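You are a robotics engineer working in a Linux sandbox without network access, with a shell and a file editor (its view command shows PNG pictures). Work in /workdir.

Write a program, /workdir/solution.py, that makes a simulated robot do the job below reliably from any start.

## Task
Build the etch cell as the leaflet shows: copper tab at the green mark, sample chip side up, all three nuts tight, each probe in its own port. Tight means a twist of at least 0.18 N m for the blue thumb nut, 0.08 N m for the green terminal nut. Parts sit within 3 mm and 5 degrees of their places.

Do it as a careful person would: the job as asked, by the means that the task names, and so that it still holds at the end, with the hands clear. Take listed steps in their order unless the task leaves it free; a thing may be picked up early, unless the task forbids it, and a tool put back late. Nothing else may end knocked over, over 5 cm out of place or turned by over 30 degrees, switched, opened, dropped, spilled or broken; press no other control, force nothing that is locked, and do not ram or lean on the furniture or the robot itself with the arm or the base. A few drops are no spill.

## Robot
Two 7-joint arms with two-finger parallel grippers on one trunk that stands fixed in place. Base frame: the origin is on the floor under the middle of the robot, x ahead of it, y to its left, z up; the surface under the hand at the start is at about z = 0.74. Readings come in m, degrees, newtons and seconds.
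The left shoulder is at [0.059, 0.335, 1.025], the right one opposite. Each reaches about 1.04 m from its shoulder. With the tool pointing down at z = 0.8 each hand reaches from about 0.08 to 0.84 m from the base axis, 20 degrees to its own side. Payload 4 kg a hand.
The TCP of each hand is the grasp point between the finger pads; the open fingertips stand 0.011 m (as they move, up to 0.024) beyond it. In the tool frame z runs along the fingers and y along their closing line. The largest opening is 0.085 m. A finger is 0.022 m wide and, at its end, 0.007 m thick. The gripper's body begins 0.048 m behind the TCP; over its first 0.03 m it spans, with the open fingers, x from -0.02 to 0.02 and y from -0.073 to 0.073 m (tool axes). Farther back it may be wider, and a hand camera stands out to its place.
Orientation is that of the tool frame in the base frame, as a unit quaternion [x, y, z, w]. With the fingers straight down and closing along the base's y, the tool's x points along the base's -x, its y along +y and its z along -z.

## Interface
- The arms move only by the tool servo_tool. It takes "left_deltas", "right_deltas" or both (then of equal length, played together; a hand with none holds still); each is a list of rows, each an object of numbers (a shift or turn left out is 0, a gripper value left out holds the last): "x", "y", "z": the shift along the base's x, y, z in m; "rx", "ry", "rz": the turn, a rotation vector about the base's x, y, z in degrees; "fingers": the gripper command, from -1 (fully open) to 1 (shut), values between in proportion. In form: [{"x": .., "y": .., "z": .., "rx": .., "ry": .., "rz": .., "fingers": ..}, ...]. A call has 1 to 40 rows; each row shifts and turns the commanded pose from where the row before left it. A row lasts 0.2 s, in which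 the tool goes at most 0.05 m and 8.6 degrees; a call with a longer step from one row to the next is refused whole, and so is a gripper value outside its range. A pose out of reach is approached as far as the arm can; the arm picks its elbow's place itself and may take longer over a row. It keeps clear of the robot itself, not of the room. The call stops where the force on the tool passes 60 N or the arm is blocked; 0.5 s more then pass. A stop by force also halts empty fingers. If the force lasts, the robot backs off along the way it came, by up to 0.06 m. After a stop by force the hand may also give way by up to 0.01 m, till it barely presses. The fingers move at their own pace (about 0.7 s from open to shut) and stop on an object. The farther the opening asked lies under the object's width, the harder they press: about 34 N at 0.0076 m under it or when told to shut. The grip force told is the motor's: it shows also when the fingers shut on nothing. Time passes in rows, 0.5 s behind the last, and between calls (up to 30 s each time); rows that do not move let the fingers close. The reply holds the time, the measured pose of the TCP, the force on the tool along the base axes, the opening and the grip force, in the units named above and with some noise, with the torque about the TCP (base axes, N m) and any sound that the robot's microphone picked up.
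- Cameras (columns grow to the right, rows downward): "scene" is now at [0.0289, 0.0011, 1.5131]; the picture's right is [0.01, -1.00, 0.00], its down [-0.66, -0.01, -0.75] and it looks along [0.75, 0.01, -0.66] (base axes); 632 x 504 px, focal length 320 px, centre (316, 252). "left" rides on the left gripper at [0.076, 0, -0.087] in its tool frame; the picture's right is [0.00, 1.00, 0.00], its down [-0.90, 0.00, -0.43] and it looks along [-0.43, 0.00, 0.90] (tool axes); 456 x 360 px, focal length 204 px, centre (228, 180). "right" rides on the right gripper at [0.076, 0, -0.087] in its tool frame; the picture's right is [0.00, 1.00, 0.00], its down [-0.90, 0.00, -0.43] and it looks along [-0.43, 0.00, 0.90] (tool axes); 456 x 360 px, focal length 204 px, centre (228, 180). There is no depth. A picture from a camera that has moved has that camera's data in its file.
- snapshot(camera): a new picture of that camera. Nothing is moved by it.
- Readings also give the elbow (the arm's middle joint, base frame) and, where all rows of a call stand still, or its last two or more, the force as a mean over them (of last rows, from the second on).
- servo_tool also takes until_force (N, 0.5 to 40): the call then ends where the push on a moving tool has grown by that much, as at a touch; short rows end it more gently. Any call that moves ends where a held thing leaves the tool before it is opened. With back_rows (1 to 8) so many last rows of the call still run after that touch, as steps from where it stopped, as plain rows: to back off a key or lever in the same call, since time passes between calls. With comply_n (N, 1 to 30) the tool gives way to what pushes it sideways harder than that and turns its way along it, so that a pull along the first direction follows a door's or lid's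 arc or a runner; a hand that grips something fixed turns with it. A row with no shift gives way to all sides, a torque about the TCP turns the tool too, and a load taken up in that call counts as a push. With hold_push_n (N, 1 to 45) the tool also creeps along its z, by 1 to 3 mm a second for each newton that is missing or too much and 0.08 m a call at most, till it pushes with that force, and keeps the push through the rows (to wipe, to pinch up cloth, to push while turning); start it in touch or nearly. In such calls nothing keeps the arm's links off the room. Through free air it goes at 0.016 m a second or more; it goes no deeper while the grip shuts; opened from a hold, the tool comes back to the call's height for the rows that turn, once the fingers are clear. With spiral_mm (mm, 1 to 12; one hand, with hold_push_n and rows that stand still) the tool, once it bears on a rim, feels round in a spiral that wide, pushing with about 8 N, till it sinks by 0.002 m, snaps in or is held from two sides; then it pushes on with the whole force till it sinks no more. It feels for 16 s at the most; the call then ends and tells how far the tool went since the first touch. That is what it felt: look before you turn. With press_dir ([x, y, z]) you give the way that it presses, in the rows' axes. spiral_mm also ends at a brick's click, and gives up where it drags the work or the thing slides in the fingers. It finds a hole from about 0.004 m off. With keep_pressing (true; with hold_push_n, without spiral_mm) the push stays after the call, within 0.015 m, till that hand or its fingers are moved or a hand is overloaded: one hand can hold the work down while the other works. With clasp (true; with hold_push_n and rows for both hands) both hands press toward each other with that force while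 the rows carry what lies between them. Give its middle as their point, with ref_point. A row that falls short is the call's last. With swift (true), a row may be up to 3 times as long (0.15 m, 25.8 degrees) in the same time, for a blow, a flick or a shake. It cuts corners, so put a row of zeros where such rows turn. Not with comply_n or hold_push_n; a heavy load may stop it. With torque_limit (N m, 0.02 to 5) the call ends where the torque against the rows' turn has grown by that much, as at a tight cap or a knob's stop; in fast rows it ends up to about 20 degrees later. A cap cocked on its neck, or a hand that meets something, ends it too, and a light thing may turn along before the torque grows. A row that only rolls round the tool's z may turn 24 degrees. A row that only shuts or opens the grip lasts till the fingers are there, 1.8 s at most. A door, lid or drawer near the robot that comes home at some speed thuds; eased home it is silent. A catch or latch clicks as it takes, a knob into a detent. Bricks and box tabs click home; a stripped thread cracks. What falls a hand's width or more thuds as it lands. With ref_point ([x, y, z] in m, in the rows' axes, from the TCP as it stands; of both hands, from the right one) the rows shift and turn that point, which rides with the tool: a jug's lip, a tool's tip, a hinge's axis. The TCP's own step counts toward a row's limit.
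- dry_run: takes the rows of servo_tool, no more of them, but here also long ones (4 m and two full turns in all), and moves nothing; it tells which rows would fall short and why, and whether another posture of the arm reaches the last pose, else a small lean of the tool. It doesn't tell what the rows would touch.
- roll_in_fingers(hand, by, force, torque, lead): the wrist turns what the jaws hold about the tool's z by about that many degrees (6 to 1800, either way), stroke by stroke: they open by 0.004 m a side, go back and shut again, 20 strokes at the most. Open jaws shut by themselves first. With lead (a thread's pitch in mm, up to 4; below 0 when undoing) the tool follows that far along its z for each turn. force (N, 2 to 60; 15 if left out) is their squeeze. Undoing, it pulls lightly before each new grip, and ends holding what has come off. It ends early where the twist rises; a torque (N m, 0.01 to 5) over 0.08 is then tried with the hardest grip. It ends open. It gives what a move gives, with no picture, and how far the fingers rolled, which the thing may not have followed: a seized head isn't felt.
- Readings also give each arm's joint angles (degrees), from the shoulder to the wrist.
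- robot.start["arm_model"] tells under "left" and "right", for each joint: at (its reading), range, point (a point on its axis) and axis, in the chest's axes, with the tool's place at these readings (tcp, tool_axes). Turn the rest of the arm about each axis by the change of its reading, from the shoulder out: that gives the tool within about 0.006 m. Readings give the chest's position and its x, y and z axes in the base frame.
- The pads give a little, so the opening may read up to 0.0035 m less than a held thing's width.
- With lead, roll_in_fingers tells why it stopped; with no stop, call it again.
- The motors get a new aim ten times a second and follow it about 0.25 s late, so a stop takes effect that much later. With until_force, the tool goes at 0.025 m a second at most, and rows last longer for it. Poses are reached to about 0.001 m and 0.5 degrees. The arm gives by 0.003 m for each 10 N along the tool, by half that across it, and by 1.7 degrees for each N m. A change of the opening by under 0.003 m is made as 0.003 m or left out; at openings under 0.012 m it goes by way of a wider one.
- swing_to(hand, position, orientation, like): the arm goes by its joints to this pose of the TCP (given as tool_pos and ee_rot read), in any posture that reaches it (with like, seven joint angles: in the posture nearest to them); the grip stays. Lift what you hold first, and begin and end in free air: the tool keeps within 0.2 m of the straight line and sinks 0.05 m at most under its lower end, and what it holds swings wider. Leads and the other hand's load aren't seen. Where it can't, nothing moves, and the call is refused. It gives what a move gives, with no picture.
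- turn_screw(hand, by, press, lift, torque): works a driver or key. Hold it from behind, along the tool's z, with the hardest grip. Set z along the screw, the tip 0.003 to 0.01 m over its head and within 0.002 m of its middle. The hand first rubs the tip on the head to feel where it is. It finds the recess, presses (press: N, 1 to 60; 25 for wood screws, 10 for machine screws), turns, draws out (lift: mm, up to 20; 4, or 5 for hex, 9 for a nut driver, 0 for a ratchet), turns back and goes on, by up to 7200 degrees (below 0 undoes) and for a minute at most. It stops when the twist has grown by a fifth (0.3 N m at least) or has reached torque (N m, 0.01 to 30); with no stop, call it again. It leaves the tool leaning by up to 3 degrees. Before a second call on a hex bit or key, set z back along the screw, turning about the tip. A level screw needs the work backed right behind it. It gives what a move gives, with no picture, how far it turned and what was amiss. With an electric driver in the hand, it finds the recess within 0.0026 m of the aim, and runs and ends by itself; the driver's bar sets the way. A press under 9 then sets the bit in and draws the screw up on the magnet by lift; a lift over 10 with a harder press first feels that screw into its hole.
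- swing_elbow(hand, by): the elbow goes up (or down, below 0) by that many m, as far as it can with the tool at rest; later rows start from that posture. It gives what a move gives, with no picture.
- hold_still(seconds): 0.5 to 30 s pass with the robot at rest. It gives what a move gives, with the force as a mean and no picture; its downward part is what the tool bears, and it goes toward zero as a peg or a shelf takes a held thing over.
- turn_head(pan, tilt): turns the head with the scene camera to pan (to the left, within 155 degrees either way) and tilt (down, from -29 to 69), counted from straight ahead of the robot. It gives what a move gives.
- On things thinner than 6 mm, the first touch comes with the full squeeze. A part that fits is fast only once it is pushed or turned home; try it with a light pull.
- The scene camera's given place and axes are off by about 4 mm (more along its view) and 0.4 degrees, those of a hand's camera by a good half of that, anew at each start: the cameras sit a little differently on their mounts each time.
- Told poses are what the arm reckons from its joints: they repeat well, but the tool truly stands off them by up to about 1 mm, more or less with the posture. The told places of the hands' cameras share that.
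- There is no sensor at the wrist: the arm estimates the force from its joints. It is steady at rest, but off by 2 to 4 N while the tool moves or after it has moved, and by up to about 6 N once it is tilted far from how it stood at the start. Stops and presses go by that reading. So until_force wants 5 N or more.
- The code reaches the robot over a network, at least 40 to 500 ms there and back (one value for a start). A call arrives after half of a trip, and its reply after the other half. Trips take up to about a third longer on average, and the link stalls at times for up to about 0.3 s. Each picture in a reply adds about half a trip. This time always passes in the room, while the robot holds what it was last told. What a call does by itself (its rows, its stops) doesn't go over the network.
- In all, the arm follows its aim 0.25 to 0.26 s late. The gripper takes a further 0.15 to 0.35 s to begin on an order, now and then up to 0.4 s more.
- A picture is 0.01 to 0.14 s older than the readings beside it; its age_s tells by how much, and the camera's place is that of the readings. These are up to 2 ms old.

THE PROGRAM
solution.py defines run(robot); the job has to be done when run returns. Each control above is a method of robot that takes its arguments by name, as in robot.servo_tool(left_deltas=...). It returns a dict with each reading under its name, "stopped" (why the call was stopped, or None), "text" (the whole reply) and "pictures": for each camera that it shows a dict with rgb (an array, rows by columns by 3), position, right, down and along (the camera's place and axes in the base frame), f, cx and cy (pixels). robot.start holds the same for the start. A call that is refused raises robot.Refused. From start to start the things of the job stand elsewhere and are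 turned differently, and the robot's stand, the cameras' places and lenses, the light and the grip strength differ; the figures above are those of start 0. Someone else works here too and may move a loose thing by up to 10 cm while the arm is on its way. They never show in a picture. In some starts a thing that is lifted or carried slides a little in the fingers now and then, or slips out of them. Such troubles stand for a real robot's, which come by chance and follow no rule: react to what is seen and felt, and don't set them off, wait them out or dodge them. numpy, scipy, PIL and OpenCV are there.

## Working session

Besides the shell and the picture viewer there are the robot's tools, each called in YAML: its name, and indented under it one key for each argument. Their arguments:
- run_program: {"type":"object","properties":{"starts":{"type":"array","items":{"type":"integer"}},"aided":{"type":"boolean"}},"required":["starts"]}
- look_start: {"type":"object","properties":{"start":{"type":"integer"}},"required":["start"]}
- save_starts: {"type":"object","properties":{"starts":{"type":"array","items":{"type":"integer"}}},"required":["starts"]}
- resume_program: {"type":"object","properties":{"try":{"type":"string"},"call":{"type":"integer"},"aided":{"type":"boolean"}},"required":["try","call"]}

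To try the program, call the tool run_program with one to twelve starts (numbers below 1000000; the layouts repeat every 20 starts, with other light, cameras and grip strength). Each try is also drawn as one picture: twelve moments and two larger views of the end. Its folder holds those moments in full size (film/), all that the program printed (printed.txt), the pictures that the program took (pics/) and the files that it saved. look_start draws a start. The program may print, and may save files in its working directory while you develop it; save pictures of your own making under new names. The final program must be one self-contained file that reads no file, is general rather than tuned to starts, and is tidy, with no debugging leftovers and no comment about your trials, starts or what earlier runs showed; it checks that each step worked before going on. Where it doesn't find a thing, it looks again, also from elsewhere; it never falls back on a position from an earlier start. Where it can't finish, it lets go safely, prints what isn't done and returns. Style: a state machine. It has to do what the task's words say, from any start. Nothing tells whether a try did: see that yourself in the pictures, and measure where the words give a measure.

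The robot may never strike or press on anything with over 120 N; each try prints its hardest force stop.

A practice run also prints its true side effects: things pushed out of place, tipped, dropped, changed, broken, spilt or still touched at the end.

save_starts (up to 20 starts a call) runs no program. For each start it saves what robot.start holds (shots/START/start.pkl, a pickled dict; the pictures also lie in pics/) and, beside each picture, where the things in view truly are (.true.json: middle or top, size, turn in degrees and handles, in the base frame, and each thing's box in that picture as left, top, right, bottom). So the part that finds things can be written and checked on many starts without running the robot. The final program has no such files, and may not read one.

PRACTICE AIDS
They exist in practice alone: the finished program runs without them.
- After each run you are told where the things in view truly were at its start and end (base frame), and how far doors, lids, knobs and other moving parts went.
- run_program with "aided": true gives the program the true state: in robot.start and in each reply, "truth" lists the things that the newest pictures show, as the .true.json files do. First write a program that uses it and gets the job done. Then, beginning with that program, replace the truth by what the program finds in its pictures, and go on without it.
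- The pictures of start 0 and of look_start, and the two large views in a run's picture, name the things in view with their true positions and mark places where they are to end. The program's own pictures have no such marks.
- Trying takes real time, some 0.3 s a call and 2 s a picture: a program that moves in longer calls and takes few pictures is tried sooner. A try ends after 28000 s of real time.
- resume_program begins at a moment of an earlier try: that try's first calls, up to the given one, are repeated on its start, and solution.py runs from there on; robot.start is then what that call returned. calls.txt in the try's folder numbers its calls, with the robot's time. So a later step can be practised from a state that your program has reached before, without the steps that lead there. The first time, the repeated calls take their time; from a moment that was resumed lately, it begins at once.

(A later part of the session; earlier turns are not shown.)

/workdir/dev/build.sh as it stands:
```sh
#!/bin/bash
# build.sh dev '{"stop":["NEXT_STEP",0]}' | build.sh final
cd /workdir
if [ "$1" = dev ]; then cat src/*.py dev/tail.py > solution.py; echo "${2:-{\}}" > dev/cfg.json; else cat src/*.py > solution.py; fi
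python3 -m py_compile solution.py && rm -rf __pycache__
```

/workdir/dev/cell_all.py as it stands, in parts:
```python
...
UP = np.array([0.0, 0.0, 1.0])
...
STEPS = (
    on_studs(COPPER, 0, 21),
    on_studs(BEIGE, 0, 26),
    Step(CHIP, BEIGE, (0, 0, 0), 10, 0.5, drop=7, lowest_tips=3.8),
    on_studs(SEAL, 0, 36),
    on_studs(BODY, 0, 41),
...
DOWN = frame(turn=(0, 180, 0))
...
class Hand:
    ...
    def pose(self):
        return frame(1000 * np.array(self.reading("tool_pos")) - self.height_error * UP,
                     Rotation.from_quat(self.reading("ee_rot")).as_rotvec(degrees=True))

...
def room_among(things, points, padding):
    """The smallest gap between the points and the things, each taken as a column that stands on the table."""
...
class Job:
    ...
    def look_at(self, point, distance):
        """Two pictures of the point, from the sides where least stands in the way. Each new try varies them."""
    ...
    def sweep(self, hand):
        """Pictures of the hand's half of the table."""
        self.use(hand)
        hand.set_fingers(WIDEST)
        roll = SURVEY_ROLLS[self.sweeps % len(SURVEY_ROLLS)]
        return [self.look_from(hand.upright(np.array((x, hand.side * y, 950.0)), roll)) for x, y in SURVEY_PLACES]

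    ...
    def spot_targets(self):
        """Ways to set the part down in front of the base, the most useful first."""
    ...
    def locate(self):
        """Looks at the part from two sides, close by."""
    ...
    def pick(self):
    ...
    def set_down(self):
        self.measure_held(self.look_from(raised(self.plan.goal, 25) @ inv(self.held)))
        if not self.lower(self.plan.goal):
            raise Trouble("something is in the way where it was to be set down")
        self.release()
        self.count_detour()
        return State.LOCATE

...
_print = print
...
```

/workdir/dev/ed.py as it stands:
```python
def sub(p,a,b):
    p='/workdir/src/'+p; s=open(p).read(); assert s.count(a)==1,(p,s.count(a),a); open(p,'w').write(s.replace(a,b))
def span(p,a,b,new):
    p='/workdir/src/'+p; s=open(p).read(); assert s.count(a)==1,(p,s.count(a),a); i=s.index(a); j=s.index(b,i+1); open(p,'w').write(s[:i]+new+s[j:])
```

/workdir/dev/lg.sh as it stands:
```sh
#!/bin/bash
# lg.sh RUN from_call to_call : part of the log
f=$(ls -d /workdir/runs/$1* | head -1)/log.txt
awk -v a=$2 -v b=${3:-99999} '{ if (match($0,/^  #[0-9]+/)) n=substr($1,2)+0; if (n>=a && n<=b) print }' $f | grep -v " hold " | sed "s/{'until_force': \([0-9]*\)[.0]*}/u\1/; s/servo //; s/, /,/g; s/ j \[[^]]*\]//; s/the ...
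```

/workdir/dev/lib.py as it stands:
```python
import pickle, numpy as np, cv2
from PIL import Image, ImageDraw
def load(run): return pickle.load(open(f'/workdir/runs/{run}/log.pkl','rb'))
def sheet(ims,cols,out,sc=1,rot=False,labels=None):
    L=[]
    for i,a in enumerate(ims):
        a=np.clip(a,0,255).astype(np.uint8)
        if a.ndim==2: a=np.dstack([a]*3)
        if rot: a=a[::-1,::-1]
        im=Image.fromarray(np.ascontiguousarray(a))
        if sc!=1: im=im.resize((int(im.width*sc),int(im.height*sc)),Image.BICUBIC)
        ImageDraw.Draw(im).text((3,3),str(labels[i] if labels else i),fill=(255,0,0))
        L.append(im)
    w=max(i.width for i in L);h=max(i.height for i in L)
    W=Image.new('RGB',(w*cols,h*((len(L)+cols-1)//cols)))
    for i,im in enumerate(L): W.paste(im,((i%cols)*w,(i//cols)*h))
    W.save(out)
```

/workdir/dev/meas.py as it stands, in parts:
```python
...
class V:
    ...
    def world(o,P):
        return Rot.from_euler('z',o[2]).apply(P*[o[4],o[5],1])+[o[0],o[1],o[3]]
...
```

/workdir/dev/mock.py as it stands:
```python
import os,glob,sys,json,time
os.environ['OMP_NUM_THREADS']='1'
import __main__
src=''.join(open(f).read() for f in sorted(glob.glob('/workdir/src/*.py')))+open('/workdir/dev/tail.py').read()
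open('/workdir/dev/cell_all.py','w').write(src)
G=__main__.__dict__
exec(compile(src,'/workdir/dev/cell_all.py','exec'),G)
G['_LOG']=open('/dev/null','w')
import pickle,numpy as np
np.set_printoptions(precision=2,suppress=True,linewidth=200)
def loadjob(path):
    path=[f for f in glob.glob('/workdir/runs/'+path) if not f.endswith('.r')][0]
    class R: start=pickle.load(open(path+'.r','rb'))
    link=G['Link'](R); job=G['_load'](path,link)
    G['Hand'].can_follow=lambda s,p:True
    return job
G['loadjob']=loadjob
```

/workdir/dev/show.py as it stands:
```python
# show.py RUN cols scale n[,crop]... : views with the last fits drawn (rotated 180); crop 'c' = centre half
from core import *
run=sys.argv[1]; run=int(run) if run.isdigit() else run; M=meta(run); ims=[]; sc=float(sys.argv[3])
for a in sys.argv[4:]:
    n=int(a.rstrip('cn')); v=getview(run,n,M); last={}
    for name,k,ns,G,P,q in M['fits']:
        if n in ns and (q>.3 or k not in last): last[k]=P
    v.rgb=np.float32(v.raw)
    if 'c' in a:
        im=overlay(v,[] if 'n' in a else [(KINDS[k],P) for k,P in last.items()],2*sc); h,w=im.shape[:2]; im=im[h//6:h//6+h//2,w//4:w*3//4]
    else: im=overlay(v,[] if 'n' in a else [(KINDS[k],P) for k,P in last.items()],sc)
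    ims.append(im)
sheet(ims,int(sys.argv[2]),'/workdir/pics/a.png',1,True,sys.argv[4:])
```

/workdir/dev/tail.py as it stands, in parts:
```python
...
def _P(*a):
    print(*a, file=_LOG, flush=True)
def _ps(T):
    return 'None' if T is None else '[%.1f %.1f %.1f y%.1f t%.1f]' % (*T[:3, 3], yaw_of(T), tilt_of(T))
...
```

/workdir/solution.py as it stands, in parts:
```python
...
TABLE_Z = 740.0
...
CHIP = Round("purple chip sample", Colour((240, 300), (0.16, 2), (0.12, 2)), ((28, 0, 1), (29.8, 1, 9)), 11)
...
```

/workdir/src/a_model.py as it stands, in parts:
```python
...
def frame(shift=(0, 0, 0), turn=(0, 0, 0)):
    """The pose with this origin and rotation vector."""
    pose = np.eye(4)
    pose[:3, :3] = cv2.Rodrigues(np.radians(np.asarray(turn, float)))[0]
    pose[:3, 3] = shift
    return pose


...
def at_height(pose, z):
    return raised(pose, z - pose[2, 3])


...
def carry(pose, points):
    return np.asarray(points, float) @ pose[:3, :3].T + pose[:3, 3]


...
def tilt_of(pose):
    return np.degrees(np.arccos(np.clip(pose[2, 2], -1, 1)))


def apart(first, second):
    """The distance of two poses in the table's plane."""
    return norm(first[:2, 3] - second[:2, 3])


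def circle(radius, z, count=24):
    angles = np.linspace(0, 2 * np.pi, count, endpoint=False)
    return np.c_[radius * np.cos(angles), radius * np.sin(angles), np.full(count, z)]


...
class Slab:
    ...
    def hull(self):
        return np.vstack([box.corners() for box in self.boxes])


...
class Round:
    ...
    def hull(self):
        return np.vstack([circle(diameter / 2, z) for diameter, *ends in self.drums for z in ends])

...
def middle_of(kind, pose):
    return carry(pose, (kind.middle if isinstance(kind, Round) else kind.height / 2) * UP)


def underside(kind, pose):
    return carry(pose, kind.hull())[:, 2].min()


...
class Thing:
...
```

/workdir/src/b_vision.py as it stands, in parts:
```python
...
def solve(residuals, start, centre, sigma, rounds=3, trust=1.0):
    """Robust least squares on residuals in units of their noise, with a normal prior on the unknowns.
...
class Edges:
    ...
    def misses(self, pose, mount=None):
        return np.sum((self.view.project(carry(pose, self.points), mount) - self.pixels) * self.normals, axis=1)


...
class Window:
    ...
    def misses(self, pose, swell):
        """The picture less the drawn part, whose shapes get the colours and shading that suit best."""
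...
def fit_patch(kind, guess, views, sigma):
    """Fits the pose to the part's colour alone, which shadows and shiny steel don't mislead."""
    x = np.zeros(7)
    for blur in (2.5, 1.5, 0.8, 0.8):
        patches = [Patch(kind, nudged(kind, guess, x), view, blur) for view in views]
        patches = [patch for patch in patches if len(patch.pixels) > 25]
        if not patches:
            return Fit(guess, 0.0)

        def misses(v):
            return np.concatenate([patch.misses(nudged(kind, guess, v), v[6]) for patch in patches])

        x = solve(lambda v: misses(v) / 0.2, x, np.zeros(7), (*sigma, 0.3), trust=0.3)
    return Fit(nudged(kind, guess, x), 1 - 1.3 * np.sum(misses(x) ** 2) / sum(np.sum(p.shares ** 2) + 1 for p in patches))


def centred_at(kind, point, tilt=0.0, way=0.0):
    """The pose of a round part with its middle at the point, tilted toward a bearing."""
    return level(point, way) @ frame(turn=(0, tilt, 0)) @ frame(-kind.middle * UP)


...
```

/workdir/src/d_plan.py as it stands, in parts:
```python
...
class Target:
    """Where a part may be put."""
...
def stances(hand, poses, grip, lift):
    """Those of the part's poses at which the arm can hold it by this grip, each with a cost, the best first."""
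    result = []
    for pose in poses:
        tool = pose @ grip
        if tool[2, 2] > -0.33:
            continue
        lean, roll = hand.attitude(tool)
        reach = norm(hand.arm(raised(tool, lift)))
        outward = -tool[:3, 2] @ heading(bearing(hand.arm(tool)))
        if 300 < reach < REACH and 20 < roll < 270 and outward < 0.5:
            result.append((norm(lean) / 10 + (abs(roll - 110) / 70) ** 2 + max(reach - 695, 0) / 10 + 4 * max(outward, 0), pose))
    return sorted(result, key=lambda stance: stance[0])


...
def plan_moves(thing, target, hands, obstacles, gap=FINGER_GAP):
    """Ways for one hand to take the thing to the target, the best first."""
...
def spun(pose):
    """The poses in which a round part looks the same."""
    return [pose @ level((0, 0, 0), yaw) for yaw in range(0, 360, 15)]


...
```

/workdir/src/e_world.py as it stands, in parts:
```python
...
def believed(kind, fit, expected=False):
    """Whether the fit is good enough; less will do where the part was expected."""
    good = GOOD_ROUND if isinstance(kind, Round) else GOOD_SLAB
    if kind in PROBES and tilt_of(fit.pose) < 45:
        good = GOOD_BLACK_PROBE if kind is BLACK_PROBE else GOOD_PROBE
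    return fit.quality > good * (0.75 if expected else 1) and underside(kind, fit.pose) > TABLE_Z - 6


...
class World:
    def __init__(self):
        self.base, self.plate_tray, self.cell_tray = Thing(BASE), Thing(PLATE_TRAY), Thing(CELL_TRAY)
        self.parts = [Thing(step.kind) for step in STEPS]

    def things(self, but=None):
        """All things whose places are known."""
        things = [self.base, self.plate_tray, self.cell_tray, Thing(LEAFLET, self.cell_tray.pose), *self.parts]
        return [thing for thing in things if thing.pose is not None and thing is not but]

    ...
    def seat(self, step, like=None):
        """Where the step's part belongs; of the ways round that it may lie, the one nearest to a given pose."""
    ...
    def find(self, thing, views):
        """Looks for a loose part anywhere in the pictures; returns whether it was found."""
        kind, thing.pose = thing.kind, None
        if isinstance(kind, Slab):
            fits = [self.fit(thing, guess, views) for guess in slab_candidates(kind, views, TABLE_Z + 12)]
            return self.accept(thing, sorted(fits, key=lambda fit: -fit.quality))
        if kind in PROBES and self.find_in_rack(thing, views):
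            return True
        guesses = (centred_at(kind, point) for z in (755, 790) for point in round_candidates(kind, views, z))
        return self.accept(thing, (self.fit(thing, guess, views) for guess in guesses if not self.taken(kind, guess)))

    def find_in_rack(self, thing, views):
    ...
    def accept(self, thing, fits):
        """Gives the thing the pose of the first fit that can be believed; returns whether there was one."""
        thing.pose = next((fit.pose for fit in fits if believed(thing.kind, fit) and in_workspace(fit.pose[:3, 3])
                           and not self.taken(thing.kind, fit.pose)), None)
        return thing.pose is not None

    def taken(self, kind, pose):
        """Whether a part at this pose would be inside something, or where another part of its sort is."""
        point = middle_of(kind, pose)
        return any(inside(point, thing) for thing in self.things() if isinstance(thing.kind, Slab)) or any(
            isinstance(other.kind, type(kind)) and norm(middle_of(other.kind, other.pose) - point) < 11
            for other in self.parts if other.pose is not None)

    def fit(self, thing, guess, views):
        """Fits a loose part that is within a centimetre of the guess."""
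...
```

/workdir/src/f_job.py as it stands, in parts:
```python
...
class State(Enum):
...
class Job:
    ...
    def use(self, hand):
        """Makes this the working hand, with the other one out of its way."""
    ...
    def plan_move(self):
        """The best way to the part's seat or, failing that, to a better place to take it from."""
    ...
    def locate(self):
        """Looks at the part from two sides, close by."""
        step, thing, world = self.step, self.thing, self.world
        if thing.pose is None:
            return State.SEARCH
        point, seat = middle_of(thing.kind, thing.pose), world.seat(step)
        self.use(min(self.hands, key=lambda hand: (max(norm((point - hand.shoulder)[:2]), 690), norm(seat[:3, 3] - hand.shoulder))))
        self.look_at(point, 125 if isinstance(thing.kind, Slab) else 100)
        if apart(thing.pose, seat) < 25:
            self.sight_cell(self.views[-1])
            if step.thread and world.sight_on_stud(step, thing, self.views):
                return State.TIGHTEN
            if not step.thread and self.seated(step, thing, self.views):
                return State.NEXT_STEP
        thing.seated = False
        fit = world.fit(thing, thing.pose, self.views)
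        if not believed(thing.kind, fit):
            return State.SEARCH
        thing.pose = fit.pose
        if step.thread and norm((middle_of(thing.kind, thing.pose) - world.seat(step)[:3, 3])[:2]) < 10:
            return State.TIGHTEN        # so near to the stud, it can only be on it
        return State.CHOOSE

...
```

```bash
cd /workdir/dev; ./lg.sh 022_start79 664 684 200 | cut -c1-170; python3 show.py 022_start79 3 1 543 672 675 | tail -1
```

```text
  #665 t1436 r n7  pos [639.9,-450.8,950.6] F [-0.6,0.2,-0.6] open 85.2 gf 0 
    edge base [644,647,650,653,658,661,664,667] q0.77 [630.2 -40.8 740.1 y84.0 t0.0] d(-0.73 -0.29 0.14 | 0.0 0.0 -0.0)
    edge base [644,647,650,653,658,661,664,667] q0.68 [889.8 574.3 741.0 y0.4 t0.0] d(3.79 2.27 1.01 | 0.0 0.0 0.4)
    edge base [644,647,650,653,658,661,664,667] q0.42 [888.6 57.4 727.3 y89.2 t0.0] d(1.95 -14.57 -12.71 | 0.0 0.0 1.2)
    edge base [644,647,650,653,658,661,664,667] q0.34 [904.2 -68.6 738.4 y79.4 t0.0] d(-0.95 1.67 -1.60 | 0.0 0.0 -0.6)
    edge plate tray [644,647,650,653,658,661,664,667] q0.33 [670.8 -31.2 740.0 y179.5 t0.0] d(-0.81 3.16 0.00 | 0.0 0.0 -0.5)
    edge cell tray [644,647,650,653,658,661,664,667] q0.30 [780.8 -298.8 740.0 y-89.6 t0.0] d(-1.49 -9.15 0.00 | 0.0 0.0 -1.6)
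    edge cell tray [644,647,650,653,658,661,664,667] q0.82 [641.7 -296.0 740.0 y-90.0 t0.0] d(0.02 -0.26 0.00 | 0.0 0.0 -2.0)
    edge plate tray [644,647,650,653,658,661,664,667] q0.91 [640.2 235.0 740.0 y-90.0 t0.0] d(-3.05 2.13 0.00 | 0.0 0.0 2.0)
    edge grey lid [644,647,650,653,658,661,664,667] q0.88 [596.5 -234.5 748.1 y90.1 t0.0] d(-2.56 1.41 -3.86 | 0.0 0.0 2.1)
    edge grey lid [644,647,650,653,658,661,664,667] q0.88 [596.7 -234.5 748.1 y90.1 t0.8] d(-2.55 1.25 -3.87 | -0.8 0.0 2.1)
    edge grey lid [644,647,650,653,658,661,664,667] q0.88 [596.7 -234.5 748.1 y90.1 t0.8] d(-0.00 -0.16 -0.00 | -0.8 0.1 0.0)
    edge grey lid [644,647,650,653,658,661,664,667] q0.00 [642.0 -24.0 752.0 y84.0 t0.0] d(-0.00 -0.00 0.00 | 0.0 0.0 -0.0)
    edge grey lid [644,647,650,653,658,661,664,667] q0.00 [642.0 -24.0 752.0 y84.0 t0.0] d(-0.00 -0.00 0.00 | 0.0 0.0 -0.0)
    edge grey lid [644,647,650,653,658,661,664,667] q0.00 [642.0 -24.0 752.0 y84.0 t0.0] d(-0.00 -0.00 0.00 | 0.0 0.0 -0.0)
    edge grey lid [644,647,650,653,658,661,664,667] q0.57 [924.5 -153.5 749.3 y78.3 t0.0] d(-0.76 -6.64 -2.66 | 0.0 0.0 -5.7)
    edge grey lid [644,647,650,653,658,661,664,667] q0.62 [921.3 -154.2 749.2 y78.5 t16.8] d(-1.82 -3.53 -2.81 | 16.1 4.8 -6.2)
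    edge grey lid [644,647,650,653,658,661,664,667] q0.65 [920.1 -153.9 750.5 y78.7 t16.2] d(-1.32 4.23 1.19 | 14.9 6.4 -0.5)
    edge grey lid [644,647,650,653,658,661,664,667] q0.69 [839.7 79.8 746.0 y87.7 t0.0] d(-3.88 -9.89 -5.97 | 0.0 0.0 -0.3)
    edge grey lid [644,647,650,653,658,661,664,667] q0.64 [838.2 79.8 743.3 y87.3 t8.3] d(-3.89 -8.30 -8.69 | 8.3 0.6 -0.7)
    edge grey lid [644,647,650,653,658,661,664,667] q0.67 [838.4 79.6 746.4 y87.9 t2.5] d(-0.26 1.35 0.41 | 2.5 0.1 0.2)
    any blue thumb nut [661,644] q0.39 [652.4 -160.3 739.2 y89.7 t28.9] d(2.80 -3.20 -5.29 | -25.4 19.7 88.5)
    any blue thumb nut [647,658,644] q0.51 [683.1 57.8 732.5 y-91.8 t19.9] d(10.38 1.17 -11.95 | 21.0 -7.4 -92.2)
    any blue thumb nut [650,653,647] q0.97 [308.1 513.0 763.7 y-179.6 t148.4] d(-7.21 8.52 19.23 | 0.0 -171.9 -48.7)
    any green terminal nut [650,647] q0.92 [476.2 265.8 741.8 y-0.1 t17.2] d(-4.79 -0.10 -2.70 | 2.5 17.0 -0.4)
    round yellow probe [658] q0.00 [762.9 -229.9 750.0 y-90.0 t0.0] d(-0.06 -0.80 0.00 | 0.0 0.0 -0.0)
    patch yellow probe [658] q-9.17 [763.0 -230.0 749.8 y-90.0 t0.0] d(0.16 0.11 -0.24 | 0.0 0.0 -0.0)
    round yellow probe [664] q0.93 [764.4 -274.2 750.0 y-90.0 t0.0] d(0.25 0.70 0.00 | 0.0 0.0 -0.0)
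    patch yellow probe [664] q0.99 [765.0 -274.3 750.7 y-90.0 t0.0] d(0.13 0.54 0.68 | 0.0 0.0 -0.0)
    round yellow probe [664,661] q0.00 [762.8 -318.2 750.0 y-90.0 t0.0] d(0.22 -0.93 0.00 | 0.0 0.0 -0.0)
    patch yellow probe [664,661] q-11.45 [762.9 -318.6 748.9 y-90.0 t0.0] d(0.42 0.11 -1.09 | 0.0 0.0 -0.0)
    round yellow probe [667,664,661] q0.09 [762.2 -362.3 750.0 y-90.0 t0.0] d(0.32 -1.62 0.00 | 0.0 0.0 -0.0)
    patch yellow probe [667,664,661] q-2.49 [762.7 -362.8 748.7 y-90.0 t0.0] d(0.51 0.51 -1.32 | 0.0 0.0 -0.0)
    round black probe [658] q0.00 [762.8 -229.6 750.0 y-90.0 t0.0] d(-0.33 -0.88 0.00 | 0.0 0.0 -0.0)
    patch black probe [658] q-0.13 [756.0 -231.2 744.4 y-90.0 t0.0] d(1.54 -6.78 -5.65 | 0.0 0.0 -0.0)
    round black probe [664] q0.00 [764.1 -274.2 750.0 y-90.0 t0.0] d(0.26 0.34 0.00 | 0.0 0.0 -0.0)
    patch black probe [664] q-0.25 [755.7 -273.2 742.0 y-90.0 t0.0] d(-0.97 -8.39 -7.99 | 0.0 0.0 -0.0)
    round black probe [664,661] q0.00 [762.5 -318.1 750.0 y-90.0 t0.0] d(0.17 -1.27 0.00 | 0.0 0.0 -0.0)
    patch black probe [664,661] q0.08 [750.2 -317.8 740.8 y-90.0 t0.0] d(-0.28 -12.27 -9.20 | 0.0 0.0 -0.0)
    round black probe [667,664,661] q0.52 [761.1 -362.3 750.0 y-90.0 t0.0] d(0.32 -2.66 0.00 | 0.0 0.0 -0.0)
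    patch black probe [667,664,661] q0.57 [758.5 -360.2 740.4 y-90.0 t0.0] d(-2.08 -2.60 -9.61 | 0.0 0.0 -0.0)
    round blue probe [658] q0.75 [762.9 -229.9 750.0 y-90.0 t0.0] d(-0.08 -0.81 0.00 | 0.0 0.0 -0.0)
    patch blue probe [658] q0.93 [763.0 -229.9 750.1 y-90.0 t0.0] d(0.04 0.14 0.10 | 0.0 0.0 -0.0)
    round blue probe [664] q0.00 [764.4 -274.2 750.0 y-90.0 t0.0] d(0.24 0.71 0.00 | 0.0 0.0 -0.0)
    patch blue probe [664] q-114.94 [764.9 -274.4 748.9 y-90.0 t0.0] d(0.20 0.46 -1.06 | 0.0 0.0 -0.0)
    round blue probe [664,661] q0.00 [762.8 -318.2 750.0 y-90.0 t0.0] d(0.22 -0.93 0.00 | 0.0 0.0 -0.0)
    patch blue probe [664,661] q-34.86 [762.9 -318.6 748.9 y-90.0 t0.0] d(0.40 0.03 -1.14 | 0.0 0.0 -0.0)
    round blue probe [667,664,661] q0.02 [762.2 -362.3 750.0 y-90.0 t0.0] d(0.32 -1.62 0.00 | 0.0 0.0 -0.0)
    patch blue probe [667,664,661] q-22.52 [762.2 -362.6 748.4 y-90.0 t0.0] d(0.35 0.07 -1.55 | 0.0 0.0 -0.0)
    round red probe [658] q0.00 [762.9 -229.9 750.0 y-90.0 t0.0] d(-0.06 -0.80 0.00 | 0.0 0.0 -0.0)
    patch red probe [658] q-31.52 [763.0 -230.0 749.8 y-90.0 t0.0] d(0.16 0.13 -0.24 | 0.0 0.0 -0.0)
    round red probe [664] q0.00 [764.4 -274.2 750.0 y-90.0 t0.0] d(0.24 0.71 0.00 | 0.0 0.0 -0.0)
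    patch red probe [664] q-114.94 [764.9 -274.4 748.9 y-90.0 t0.0] d(0.20 0.46 -1.06 | 0.0 0.0 -0.0)
    round red probe [664,661] q0.89 [762.8 -318.2 750.0 y-90.0 t0.0] d(0.21 -0.94 0.00 | 0.0 0.0 -0.0)
    patch red probe [664,661] q0.95 [762.1 -318.1 751.1 y-90.0 t0.0] d(-0.11 -0.67 1.13 | 0.0 0.0 -0.0)
    round red probe [667,664,661] q0.00 [762.2 -362.3 750.0 y-90.0 t0.0] d(0.32 -1.62 0.00 | 0.0 0.0 -0.0)
    patch red probe [667,664,661] q-6.12 [762.3 -362.6 748.5 y-90.0 t0.0] d(0.33 0.09 -1.55 | 0.0 0.0 -0.0)
== NEXT_STEP blue thumb nut call 667 real 2565
    found base [630.2 -40.8 740.1 y-96.0 t0.0]
    found plate tray [640.2 235.0 740.0 y-90.0 t0.0]
    found cell tray [641.7 -296.0 740.0 y-90.0 t0.0]
    found leaflet [641.7 -296.0 740.0 y-90.0 t0.0]
    found copper plate [630.4 -41.5 761.1 y-96.1 t0.0]
    found beige sample plate [630.7 -40.3 766.1 y-96.0 t0.0]
    found purple chip sample [630.4 -40.5 766.1 y-96.0 t0.0]
    found black seal plate [630.7 -41.1 776.1 y-95.9 t0.0]
    found white cell body [630.7 -41.2 781.1 y-96.1 t0.0]
    found orange ring [621.4 -126.1 793.1 y-96.0 t0.0]
    found orange ring [639.2 44.8 793.1 y-96.0 t0.0]
    found blue thumb nut [639.5 45.2 798.1 y-96.0 t0.0]
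    found blue thumb nut [308.1 513.0 763.7 y-179.6 t148.4]
    found green terminal nut [476.2 265.8 741.8 y-0.1 t17.2]
    found grey lid [596.6 -234.5 748.0 y90.1 t0.0]
    found yellow probe [764.4 -274.2 750.0 y-90.0 t0.0]
    found black probe [761.1 -362.3 750.0 y-90.0 t0.0]
    found blue probe [762.9 -229.9 750.0 y-90.0 t0.0]
    found red probe [762.8 -318.2 750.0 y-90.0 t0.0]
== LOCATE blue thumb nut call 667 real 2565
  #668 t1448 swing r n0  pos [419.5,-520.4,979.8] F [-0.7,-0.8,-0.2] open 85.2 gf 0 
  #669 t1449 l n1  pos [420.1,519.9,980.3] F [-0.1,0.2,0.6] open 85.2 gf 0 
  #670 t1453 l n19  pos [317.4,518.6,880.5] F [0.6,-2.0,0.2] open 85.2 gf 0 
  #673 t1458 l n17  pos [309.5,508.9,880.2] F [0.6,-1.0,0.9] open 85.2 gf 0 
    any blue thumb nut [675,672] q0.97 [307.2 525.5 763.6 y-179.9 t175.8] d(-0.67 6.97 19.32 | 0.0 178.0 -5.9)
== CHOOSE blue thumb nut call 675 real 2588
  #676 dry every row is in reach
== PICK blue thumb nut call 676 real 2589
    plan left spot grip (-9.81 0.00 10.53 | 0.0 155.0 0.0) take [310.0 515.3 774.5 y105.0 t25.0] leave [470.0 21.0 763.1 y90.0 t65.0]
  #677 t1462 l n1  pos [309.7,508.9,880.3] F [0.1,-1.0,0.0] open 37.2 gf 0 
  #678 t1465 l n11  pos [310.1,515.5,805.8] F [2.0,-1.4,1.4] open 37.2 gf 0 
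    patch blue thumb nut [680] q0.48 [305.8 512.8 778.3 y-75.0 t180.0] d(11.18 4.71 -14.31 | 0.0 0.0 -0.0)
PRINT blue thumb nut: it is no longer where it was seen
== FINISH blue thumb nut call 680 real 2595
  #681 t1467 l n1  pos [310.2,515.5,805.9] F [1.5,-1.5,1.3] open 37.2 gf 0 
  #682 t1468 l n3 u7 pos [310.2,515.3,817.7] F [1.2,-0.5,-1.0] open 37.2 gf 0 
  #683 t1470 l n4  pos [310.5,514.9,881.1] F [0.6,-0.2,-0.9] open 37.2 gf 0 
  #684 t1473 swing l n0  pos [420.1,520.1,979.9] F [0.1,0.3,0.4] open 37.2 gf 0 
PRINT Not done: blue thumb nut,green terminal nut,grey lid,yellow probe,black probe,blue probe,red probe.
```

View /workdir/pics/a.png

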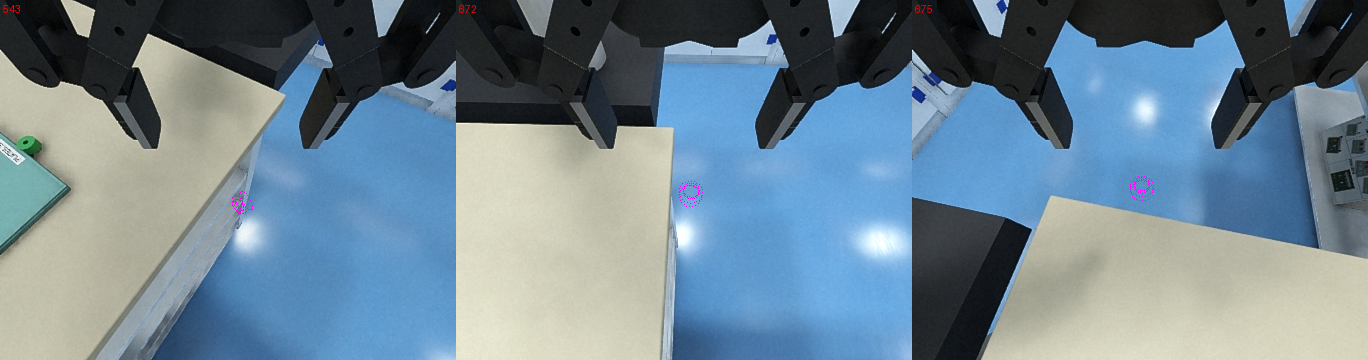

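```bash
cd /workdir/dev; cat core.py | head -40; cat > t30.py <<'E'
import mock,glob,pickle,json
# top view of the scene camera at table height for several starts
ims=[]
for s in sorted(glob.glob('/workdir/shots/*/start.pkl'))[:20:2]:
    p=pickle.load(open(s,'rb'))['pictures']['scene']
    xs=np.arange(1150,200,-5.);ys=np.arange(800,-800,-5.)
    G_=np.dstack([*np.meshgrid(ys,xs)][::-1]+[np.full((len(xs),len(ys)),740.)])
    d=G_-1000*np.array(p['position']); z=d@p['along']
    px=np.dstack([d@p['right']/z*p['f']+p['cx'],d@p['down']/z*p['f']+p['cy']])
    im=cv2.remap(p['rgb'],np.float32(px),None,cv2.INTER_LINEAR)[...,::-1].copy()
    for x in (300,400,900): cv2.line(im,(0,int((1150-x)/5)),(400,int((1150-x)/5)),(0,0,255),1)
    for y in (-600,-500,500,600): cv2.line(im,(int((800-y)/5),0),(int((800-y)/5),400),(0,0,255),1)
    cv2.putText(im,s.split('/')[-2],(3,12),0,.45,(0,255,255)); ims.append(im)
ims+=[0*ims[0]]*(-len(ims)%4)
cv2.imwrite('/workdir/pics/a.png',np.vstack([np.hstack(ims[i:i+4]) for i in range(0,len(ims),4)]))
E
python3 t30.py
```

```text
import os,glob
os.environ['OMP_NUM_THREADS']='1'
exec(compile(''.join(open(f).read() for f in sorted(glob.glob('/workdir/src/*.py'))),'/workdir/dev/cell_all.py','exec'))
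open('/workdir/dev/cell_all.py','w').write(''.join(open(f).read() for f in sorted(glob.glob('/workdir/src/*.py'))))
import pickle,json,time
from lib import sheet,load
np.set_printoptions(precision=2,suppress=True,linewidth=200)
def overlay(view,items,sc=2):
    im=cv2.resize(view.rgb,None,fx=sc,fy=sc,interpolation=cv2.INTER_CUBIC).clip(0,255).astype(np.uint8).copy()
    for kind,pose in items:
        if pose is None: continue
        P=edge_samples(kind)[0] if isinstance(kind,Slab) else kind.hull()
        for u in (view.project(carry(pose,P))+.5)*sc-.5:
            if 0<=u[0]<im.shape[1]-1 and 0<=u[1]<im.shape[0]-1: im[int(round(u[1])),int(round(u[0]))]=(255,0,255)
    return im
def ps(T): return 'None' if T is None else '[%.1f %.1f %.1f yaw %.1f tilt %.1f]'%(*T[:3,3],yaw_of(T),tilt_of(T))

import sys
def rundir(n): return sorted(glob.glob('/workdir/runs/%03d_*'%n))[0] if isinstance(n,int) else glob.glob('/workdir/runs/'+n+'*')[0]
def meta(run): return pickle.load(open(rundir(run)+'/meta.pkl','rb'))
def getview(run,n,M=None):
    d=rundir(run); p,tcp,name,opening=pickle.load(open('%s/views/%03d.pkl'%(d,n),'rb'))
    p['rgb']=cv2.imread('%s/views/%03d.png'%(d,n))[...,::-1]
    v=View(p,tcp,(M or meta(run))['mounts'][name],opening); v.n=n; v.raw=p['rgb']; return v
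KINDS={k.name:k for k in [BASE,PLATE_TRAY,CELL_TRAY,LEAFLET]+[s.kind for s in STEPS]}
```

View /workdir/pics/a.png

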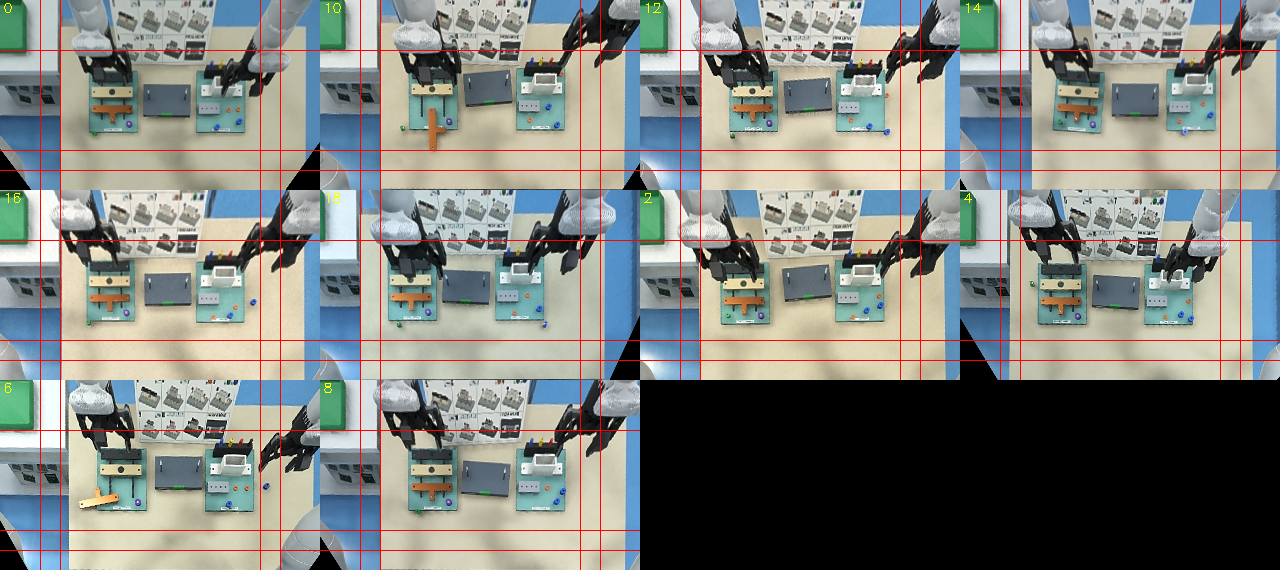

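```bash
cd /workdir/dev; python3 - <<'E'
from ed import *
sub('b_vision.py','''        x = solve(lambda v: misses(v) / 0.2, x, np.zeros(7), (*sigma, 0.3), trust=0.3)
''','''        x = solve(lambda v: misses(v) / 0.2, x, np.zeros(7), (*sigma, 0.3), trust=0.3)
        x[6] = np.clip(x[6], -1.5, 1.5)
''')
sub('e_world.py','''        self.parts = [Thing(step.kind) for step in STEPS]
''','''        self.parts = [Thing(step.kind) for step in STEPS]
        self.refuted = []       # parts that seemed to be somewhere, but were not found there from close by
''')
sub('e_world.py','''        return self.accept(thing, (self.fit(thing, guess, views) for guess in guesses if not self.taken(kind, guess)))
''','''        guesses = sorted((guess for guess in guesses if not self.taken(kind, guess)), key=lambda guess: self.doubts(kind, guess))
        return self.accept(thing, (self.fit(thing, guess, views) for guess in guesses))

    def doubts(self, kind, pose):
        """How often such a part was sought there in vain."""
        return sum(other.kind is kind and apart(other.pose, pose) < 30 for other in self.refuted)
''')
sub('f_job.py','''        if not believed(thing.kind, fit):
            return State.SEARCH
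''','''        if not believed(thing.kind, fit):
            world.refuted.append(replace(thing))
            return State.SEARCH
''')
E
cat > t31.py <<'E'
# lying probes: where is there no way?
import mock,glob,sys,time,collections
rng=np.random.default_rng(int(sys.argv[1])); R=collections.Counter(); N=int(sys.argv[2])
files=[f for s in (60,62,66,67,71,73,74,77) for f in sorted(glob.glob('/workdir/runs/022_start%d/states/*_PICK'%s))[-4:]]
for f in files[int(sys.argv[1])::2]:
  for rep in range(N):
    job=loadjob(f[14:]); th=job.thing; k=th.kind; W=job.world
    a,b=th.pose[:3,3],W.seat(job.step)[:3,3]; obs=W.things(but=th)
    for _ in range(300):
        p=a+(b-a)*rng.uniform(0,.9)+np.append(rng.normal(0,45,2),0); ok=False; way=rng.uniform(0,360)
        for z in (740,748,760):
            P=centred_at(k,(p[0],p[1],z+k.width/2),90,way); pts=np.vstack([k.hull(),np.outer(np.arange(0,75,5),UP)])
            Q=carry(P,pts)
            if room_among(obs,Q+[0,0,.6],np.zeros(len(Q)))>0:
                ok= z==740 or (room_among(obs,middle_of(k,P)[None]-[0,0,7.4],np.zeros(1))<=0); break
        if ok: break
    else: continue
    th.pose=P; t0=time.time(); res='NO'; ch=''
    for i in range(4):
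        try: pl,seat=job.plan_move()
        except Trouble: break
        ch+=' %s%d/%d'%(pl.hand.name[0],tilt_of(pl.start@pl.grip@DOWN),tilt_of(pl.goal@pl.grip@DOWN))
        if seat: res='ok%d'%i; break
        th.pose=at_height(pl.goal,pl.goal[2,3]-(underside(k,pl.goal)-740)); job.hand=pl.hand
    R[res,z]+=1
    _print(res,f[-22:-5],k.name[:4],np.round(middle_of(k,P)),'head to %.0f'%way,ch,[o.kind.name for o in obs if room_among([o],carry(P,circle(9,56))+[0,0,3],np.zeros(24))<15],'%.0fs'%(time.time()-t0),flush=True)
_print(sorted(R.items()))
E
(python3 t31.py 0 2 > /tmp/a0 &  python3 t31.py 1 2 > /tmp/a1; wait); cat /tmp/a0 /tmp/a1
```

```text
NO art60/states/0720 yell [689. -61. 767.] head to 263  ['white cell body', 'grey lid'] 26s
ok1 art60/states/0720 yell [ 645. -198.  755.] head to 1  r0/0 r20/69 [] 1s
ok0 art60/states/0801 blue [ 697. -144.  767.] head to 140  r24/70 [] 5s
ok0 art60/states/0801 blue [ 772. -193.  755.] head to 112  r20/70 ['cell tray'] 1s
ok1 art62/states/0695 yell [ 788. -108.  747.] head to 122  l29/29 l20/70 [] 1s
NO art62/states/0695 yell [ 719. -135.  767.] head to 224  ['copper plate', 'beige sample plate', 'black seal plate', 'white cell body'] 29s
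NO art62/states/0791 blue [ 814. -197.  747.] head to 86  ['leaflet'] 1s
NO art62/states/0791 blue [ 723. -126.  767.] head to 54  ['beige sample plate', 'black seal plate', 'white cell body'] 25s
ok0 art66/states/0838 yell [ 633. -256.  755.] head to 334  r20/70 [] 0s
ok1 art66/states/0838 yell [ 725. -153.  767.] head to 179  r0/0 r20/70 [] 9s
ok0 art66/states/0928 blue [ 731. -127.  767.] head to 262  r37/55 [] 3s
ok1 art66/states/0928 blue [ 740. -144.  767.] head to 194  r5/4 r20/70 [] 7s
ok0 art67/states/0747 yell [ 661. -169.  755.] head to 264  r20/70 [] 0s
ok1 art67/states/0747 yell [712. -22. 767.] head to 155  r4/4 r20/69 [] 9s
NO art67/states/0843 blue [709.  12. 767.] head to 87  [] 26s
ok1 art67/states/0843 blue [783. -99. 747.] head to 345  r14/14 r20/70 [] 1s
ok1 art71/states/0708 yell [ 657. -200.  755.] head to 4  r0/0 r20/69 [] 0s
ok1 art71/states/0708 yell [ 728. -216.  755.] head to 51  r19/19 r20/69 [] 2s
NO art71/states/0789 blue [688. -75. 767.] head to 70  ['beige sample plate', 'white cell body', 'grey lid'] 28s
ok1 art71/states/0789 blue [ 685. -215.  755.] head to 353  r0/0 r25/64 [] 2s
ok1 art73/states/0714 yell [ 711. -358.  755.] head to 346  r0/0 r20/69 [] 0s
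ok1 art73/states/0714 yell [ 731. -242.  755.] head to 330  r4/4 r20/70 ['cell tray'] 1s
ok1 art73/states/0804 blue [ 722. -294.  755.] head to 313  r14/14 r20/70 [] 2s
ok0 art73/states/0804 blue [ 693. -247.  755.] head to 147  r20/70 ['cell tray'] 3s
ok0 art74/states/0731 yell [ 653. -282.  755.] head to 181  r20/70 [] 0s
ok0 art74/states/0731 yell [ 708. -263.  755.] head to 205  r20/70 [] 0s
ok0 art74/states/0812 blue [ 742. -196.  747.] head to 271  r20/70 [] 0s
ok0 art74/states/0812 blue [ 708. -166.  767.] head to 203  r25/65 [] 2s
ok0 art77/states/0738 yell [ 726. -117.  755.] head to 251  r20/70 ['cell tray'] 1s
ok0 art77/states/0738 yell [763. -95. 755.] head to 131  r25/65 ['cell tray'] 10s
ok0 art77/states/0825 blue [ 679. -162.  755.] head to 142  r20/70 [] 3s
NO art77/states/0825 blue [715. -54. 747.] head to 6  ['base', 'cell tray'] 4s
[(('NO', 740), 2), (('NO', 760), 5), (('ok0', 740), 1), (('ok0', 748), 9), (('ok0', 760), 3), (('ok1', 740), 2), (('ok1', 748), 7), (('ok1', 760), 3)]
ok1 art60/states/0759 blac [ 743. -198.  755.] head to 342  r10/10 r25/65 ['cell tray'] 4s
ok0 art60/states/0759 blac [ 715. -201.  755.] head to 194  r20/70 [] 1s
NO art60/states/0840 red  [ 735. -313.  755.] head to 94  ['cell tray'] 12s
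ok1 art60/states/0840 red  [ 755. -175.  755.] head to 224  r4/4 r20/70 ['cell tray'] 4s
ok0 art62/states/0743 blac [ 648. -204.  755.] head to 231  r20/70 [] 0s
ok1 art62/states/0743 blac [ 728. -216.  755.] head to 53  r19/19 r20/69 ['cell tray'] 4s
NO art62/states/0839 red  [737. -70. 767.] head to 69  [] 27s
ok1 art62/states/0839 red  [ 719. -226.  755.] head to 290  r4/4 r20/70 [] 2s
ok0 art66/states/0880 blac [ 711. -301.  755.] head to 235  r29/60 [] 0s
NO art66/states/0880 blac [ 737. -375.  755.] head to 93  ['cell tray', 'red probe'] 11s
ok1 art66/states/0973 red  [ 737. -154.  767.] head to 135  r0/0 r20/70 [] 9s
ok0 art66/states/0973 red  [ 623. -245.  755.] head to 161  r20/70 ['cell tray'] 2s
ok0 art67/states/0795 blac [ 682. -260.  755.] head to 102  r25/65 [] 2s
ok1 art67/states/0795 blac [ 709. -235.  755.] head to 350  r0/0 r25/64 [] 2s
NO art67/states/0891 red  [703. -47. 767.] head to 215  [] 39s
ok0 art67/states/0891 red  [ 696. -185.  755.] head to 106  l29/60 [] 2s
ok0 art71/states/0747 blac [ 679. -212.  755.] head to 225  r69/20 [] 1s
NO art71/states/0747 blac [691.   2. 767.] head to 273  ['beige sample plate', 'white cell body', 'grey lid'] 26s
ok1 art71/states/0828 red  [ 716. -245.  755.] head to 350  r4/4 r30/59 [] 2s
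ok0 art71/states/0828 red  [ 679. -205.  755.] head to 75  r20/69 [] 1s
ok1 art73/states/0762 blac [ 662. -190.  767.] head to 360  r0/0 r20/69 ['white cell body'] 2s
ok0 art73/states/0762 blac [ 773. -145.  747.] head to 217  r35/55 [] 0s
ok1 art73/states/0849 red  [ 699. -284.  755.] head to 27  r0/0 r20/69 [] 2s
ok1 art73/states/0849 red  [ 717. -352.  755.] head to 69  r10/10 r20/69 [] 3s
ok0 art74/states/0770 blac [ 648. -283.  755.] head to 343  r20/69 [] 1s
ok0 art74/states/0770 blac [ 652. -263.  755.] head to 338  r20/70 [] 0s
ok1 art74/states/0857 red  [ 695. -324.  755.] head to 34  r0/0 r20/69 [] 2s
ok0 art74/states/0857 red  [ 832. -363.  747.] head to 218  r20/70 [] 0s
NO art77/states/0777 blac [ 738. -183.  755.] head to 78  ['cell tray'] 10s
ok0 art77/states/0777 blac [ 685. -137.  755.] head to 114  r20/69 [] 1s
ok1 art77/states/0873 red  [ 721. -183.  755.] head to 33  r14/14 r20/69 [] 2s
ok1 art77/states/0873 red  [563. 192. 747.] head to 41  r69/69 r20/69 ['base'] 5s
[(('NO', 748), 3), (('NO', 760), 3), (('ok0', 740), 2), (('ok0', 748), 11), (('ok1', 740), 1), (('ok1', 748), 10), (('ok1', 760), 2)]
```

```bash
cd /workdir/dev; cat crop.py | head -30; for s in 60 66 71 74; do grep -m2 "any purple" ../runs/022_start$s/log.txt | tail -1 | cut -c1-90; done; grep -B12 -m4 "^PRINT.*left the tool" ../runs/021_start4[569]/log.txt ../runs/021_start52/log.txt | grep "==\|left the" | grep -v PRINT | cut -c13-135
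```

```text
# crop.py BATCH cols half scale start:n[:kindprefix][n]... : crops round the fitted part; magenta = model, yellow = traced edges; 'n' suffix = bare
from core import *
B=sys.argv[1]; half=int(sys.argv[3]); sc=float(sys.argv[4]); ims=[]; lab=[]
for a in sys.argv[5:]:
    bare=a.endswith('!'); p=a.rstrip('!').split(':'); run='%s_start%s'%(B,p[0]); n=int(p[1]); M=meta(run); v=getview(run,n,M)
    fs=[f for f in M['fits'] if n in f[2] and (f[1].startswith(p[2]) if len(p)>2 else f[1]!='base')]
    if fs and len(p)==2: fs=[f for f in fs if f[1]==fs[0][1]]
    if fs: k=KINDS[fs[-1][1]]; P=fs[-1][4]; c=v.project(middle_of(k,P)); q=fs[-1][5]
    else: k=None; c=v.project(carry(v.tool,(0,0,28))); q=0
    e=k and not bare and (slab_edges if isinstance(k,Slab) else round_edges)(k,P,v,2)
    v.rgb=np.float32(v.raw); im=overlay(v,[(k,P)] if e else [],sc)
    if e:
        for u in (e.pixels+.5)*sc-.5: cv2.circle(im,tuple(np.int32(np.round(u))),1,(255,255,0),-1)
    h=int(half*sc); im=cv2.copyMakeBorder(im,h,h,h,h,0); x,y=np.int32(np.clip(c,0,(455,359))*sc)
    ims.append(im[y:y+2*h,x:x+2*h]); lab.append('%s q%.2f'%(a,q))
sheet(ims,int(sys.argv[2]),'/workdir/pics/a.png',1,True,lab)
    any purple chip sample [137, 140] q0.96 [525.0 155.2 748.3 y0.0 t0.0] d(0.12 0.29 0.34
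    any purple chip sample [167, 170] q0.96 [525.3 104.6 748.5 y0.0 t0.0] d(0.11 -1.10 0.5
    any purple chip sample [137, 140] q0.95 [523.3 174.2 748.9 y0.0 t0.0] d(-0.00 0.46 0.9
    any purple chip sample [140, 137] q0.96 [514.5 140.0 748.7 y0.0 t0.0] d(-1.26 0.13 0.7
start45/log.txt-== ALIGN orange ring call 276 real 615
start45/log.txt-  #277 t446 servo r n26  pos [617.9, -101.3, 879.5] F [-0.2, 0.1, 0.1] open 0.0 gf 17 j [3, 51, -36, 67, 26
start46/log.txt-== ALIGN beige sample plate call 141 real 426
start46/log.txt-  #142 t273 servo l n20  pos [672.5, 187.0, 885.2] F [0.9, -0.1, 1.2] open 28.8 gf 1 j [-7, 54, -34, 59, 16
start49/log.txt-== ALIGN beige sample plate call 111 real 339
start49/log.txt-  #112 t224 servo l n22  pos [665.1, 231.4, 882.3] F [-0.6, 0.3, -0.2] open 33.6 gf 2 j [-6, 50, -23, 64, 8
start49/log.txt-== CHOOSE white cell body call 247 real 574
start49/log.txt-== PICK white cell body call 248 real 574
start49/log.txt-  #256 t451 servo r n7  pos [685.3, -343.7, 858.5] F [-0.2, -0.1, -1.2] open 0.0 gf 13 j [-17, 57, -39, 58,
start49/log.txt-== ALIGN orange ring call 354 real 778
start49/log.txt-  #355 t606 servo r n24  pos [663.7, -238.2, 881.0] F [0.4, 0.2, -2.5] open 0.0 gf 21 j [-6, 53, -36, 60, 3
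start49/log.txt-== ALIGN green terminal nut call 531 real 2316
start49/log.txt-  #532 t1235 servo l n26  pos [556.4, 95.3, 881.3] F [-0.9, -0.9, 0.6] open 0.0 gf 22 j [3, 48, -43, 77, 33
start52/log.txt-== ALIGN black seal plate call 215 real 547
start52/log.txt-  #216 t402 servo l n20  pos [699.7, 84.6, 869.8] F [-0.1, 0.9, 1.6] open 26.0 gf 2 j [14, 64, -25, 33, 23,
```

```bash
cd /workdir/dev; python3 crop.py 022 4 24 5 60:137:purple! 60:140:purple! 66:167:purple! 66:170:purple! 71:137:purple! 71:140:purple! 74:137:purple! 74:140:purple!
```

```text
(no output)
```

View /workdir/pics/a.png

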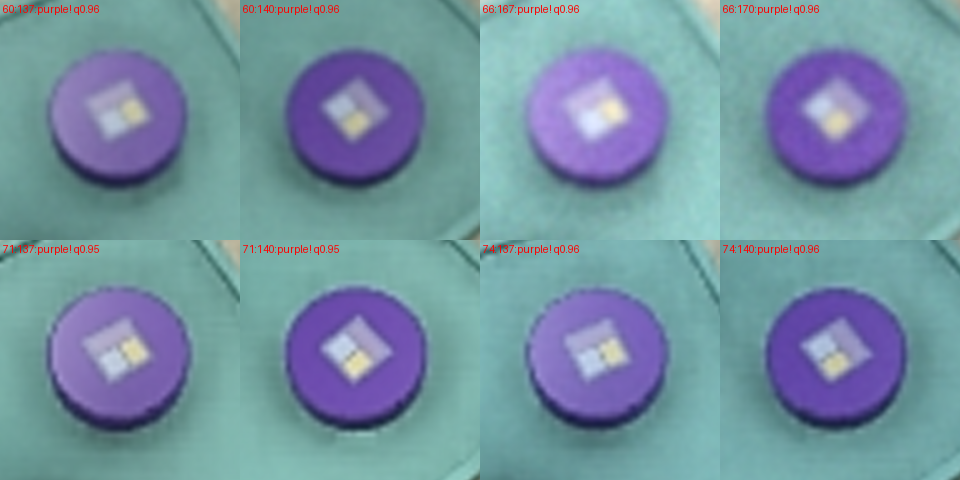

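```bash
cd /workdir/dev; python3 - <<'E'
from ed import *
sub('d_plan.py','''            result.append((norm(lean) / 10 + (abs(roll - 110) / 70) ** 2 + max(reach - 695, 0) / 10 + 4 * max(outward, 0), pose))
''','''            leaning = norm(lean) / 10 + (max(norm(lean) - 45, 0) / 12) ** 2 + 4 * max(outward, 0)
            result.append((leaning + (abs(roll - 110) / 70) ** 2 + max(reach - 695, 0) / 10, pose))
''')
E
cat > p6.py <<'E'
def _flip(self):
    step=STEPS[2]; self.step=step; th=self.thing=next(t for t in self.world.parts if t.kind is CHIP)
    self.locate()
    self.sight_before_pick=lambda v:None; self.measure_held=lambda v,doubt=0:None
    for tilt in (90,180):
        spot=np.array((470.,20,TABLE_Z))
        if tilt==90: target=self.spot_targets()[1]
        else: target=Target(spun(frame(spot+9*UP,(180,0,0))))
        self.plan=next(p for p in plan_moves(th,target,[self.hands[0]],self.world.things(but=th)))
        th.pose=self.plan.start; self.to_seat=False; self.use(self.plan.hand)
        _P('plan',_ps(self.plan.start@self.plan.grip@DOWN),_ps(self.plan.goal@self.plan.grip@DOWN))
        self.pick(); self.set_down(); self.look_at(middle_of(CHIP,th.pose),100); _P('AT',_ps(th.pose),[v.n for v in self.views])
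    self.sweep(self.hands[0])
    del self.sight_before_pick, self.measure_held
    return State.DONE
Job.next_step=_flip
E
./build.sh dev '{"patch":"/workdir/dev/p6.py"}'
```

```text
(no output)
```

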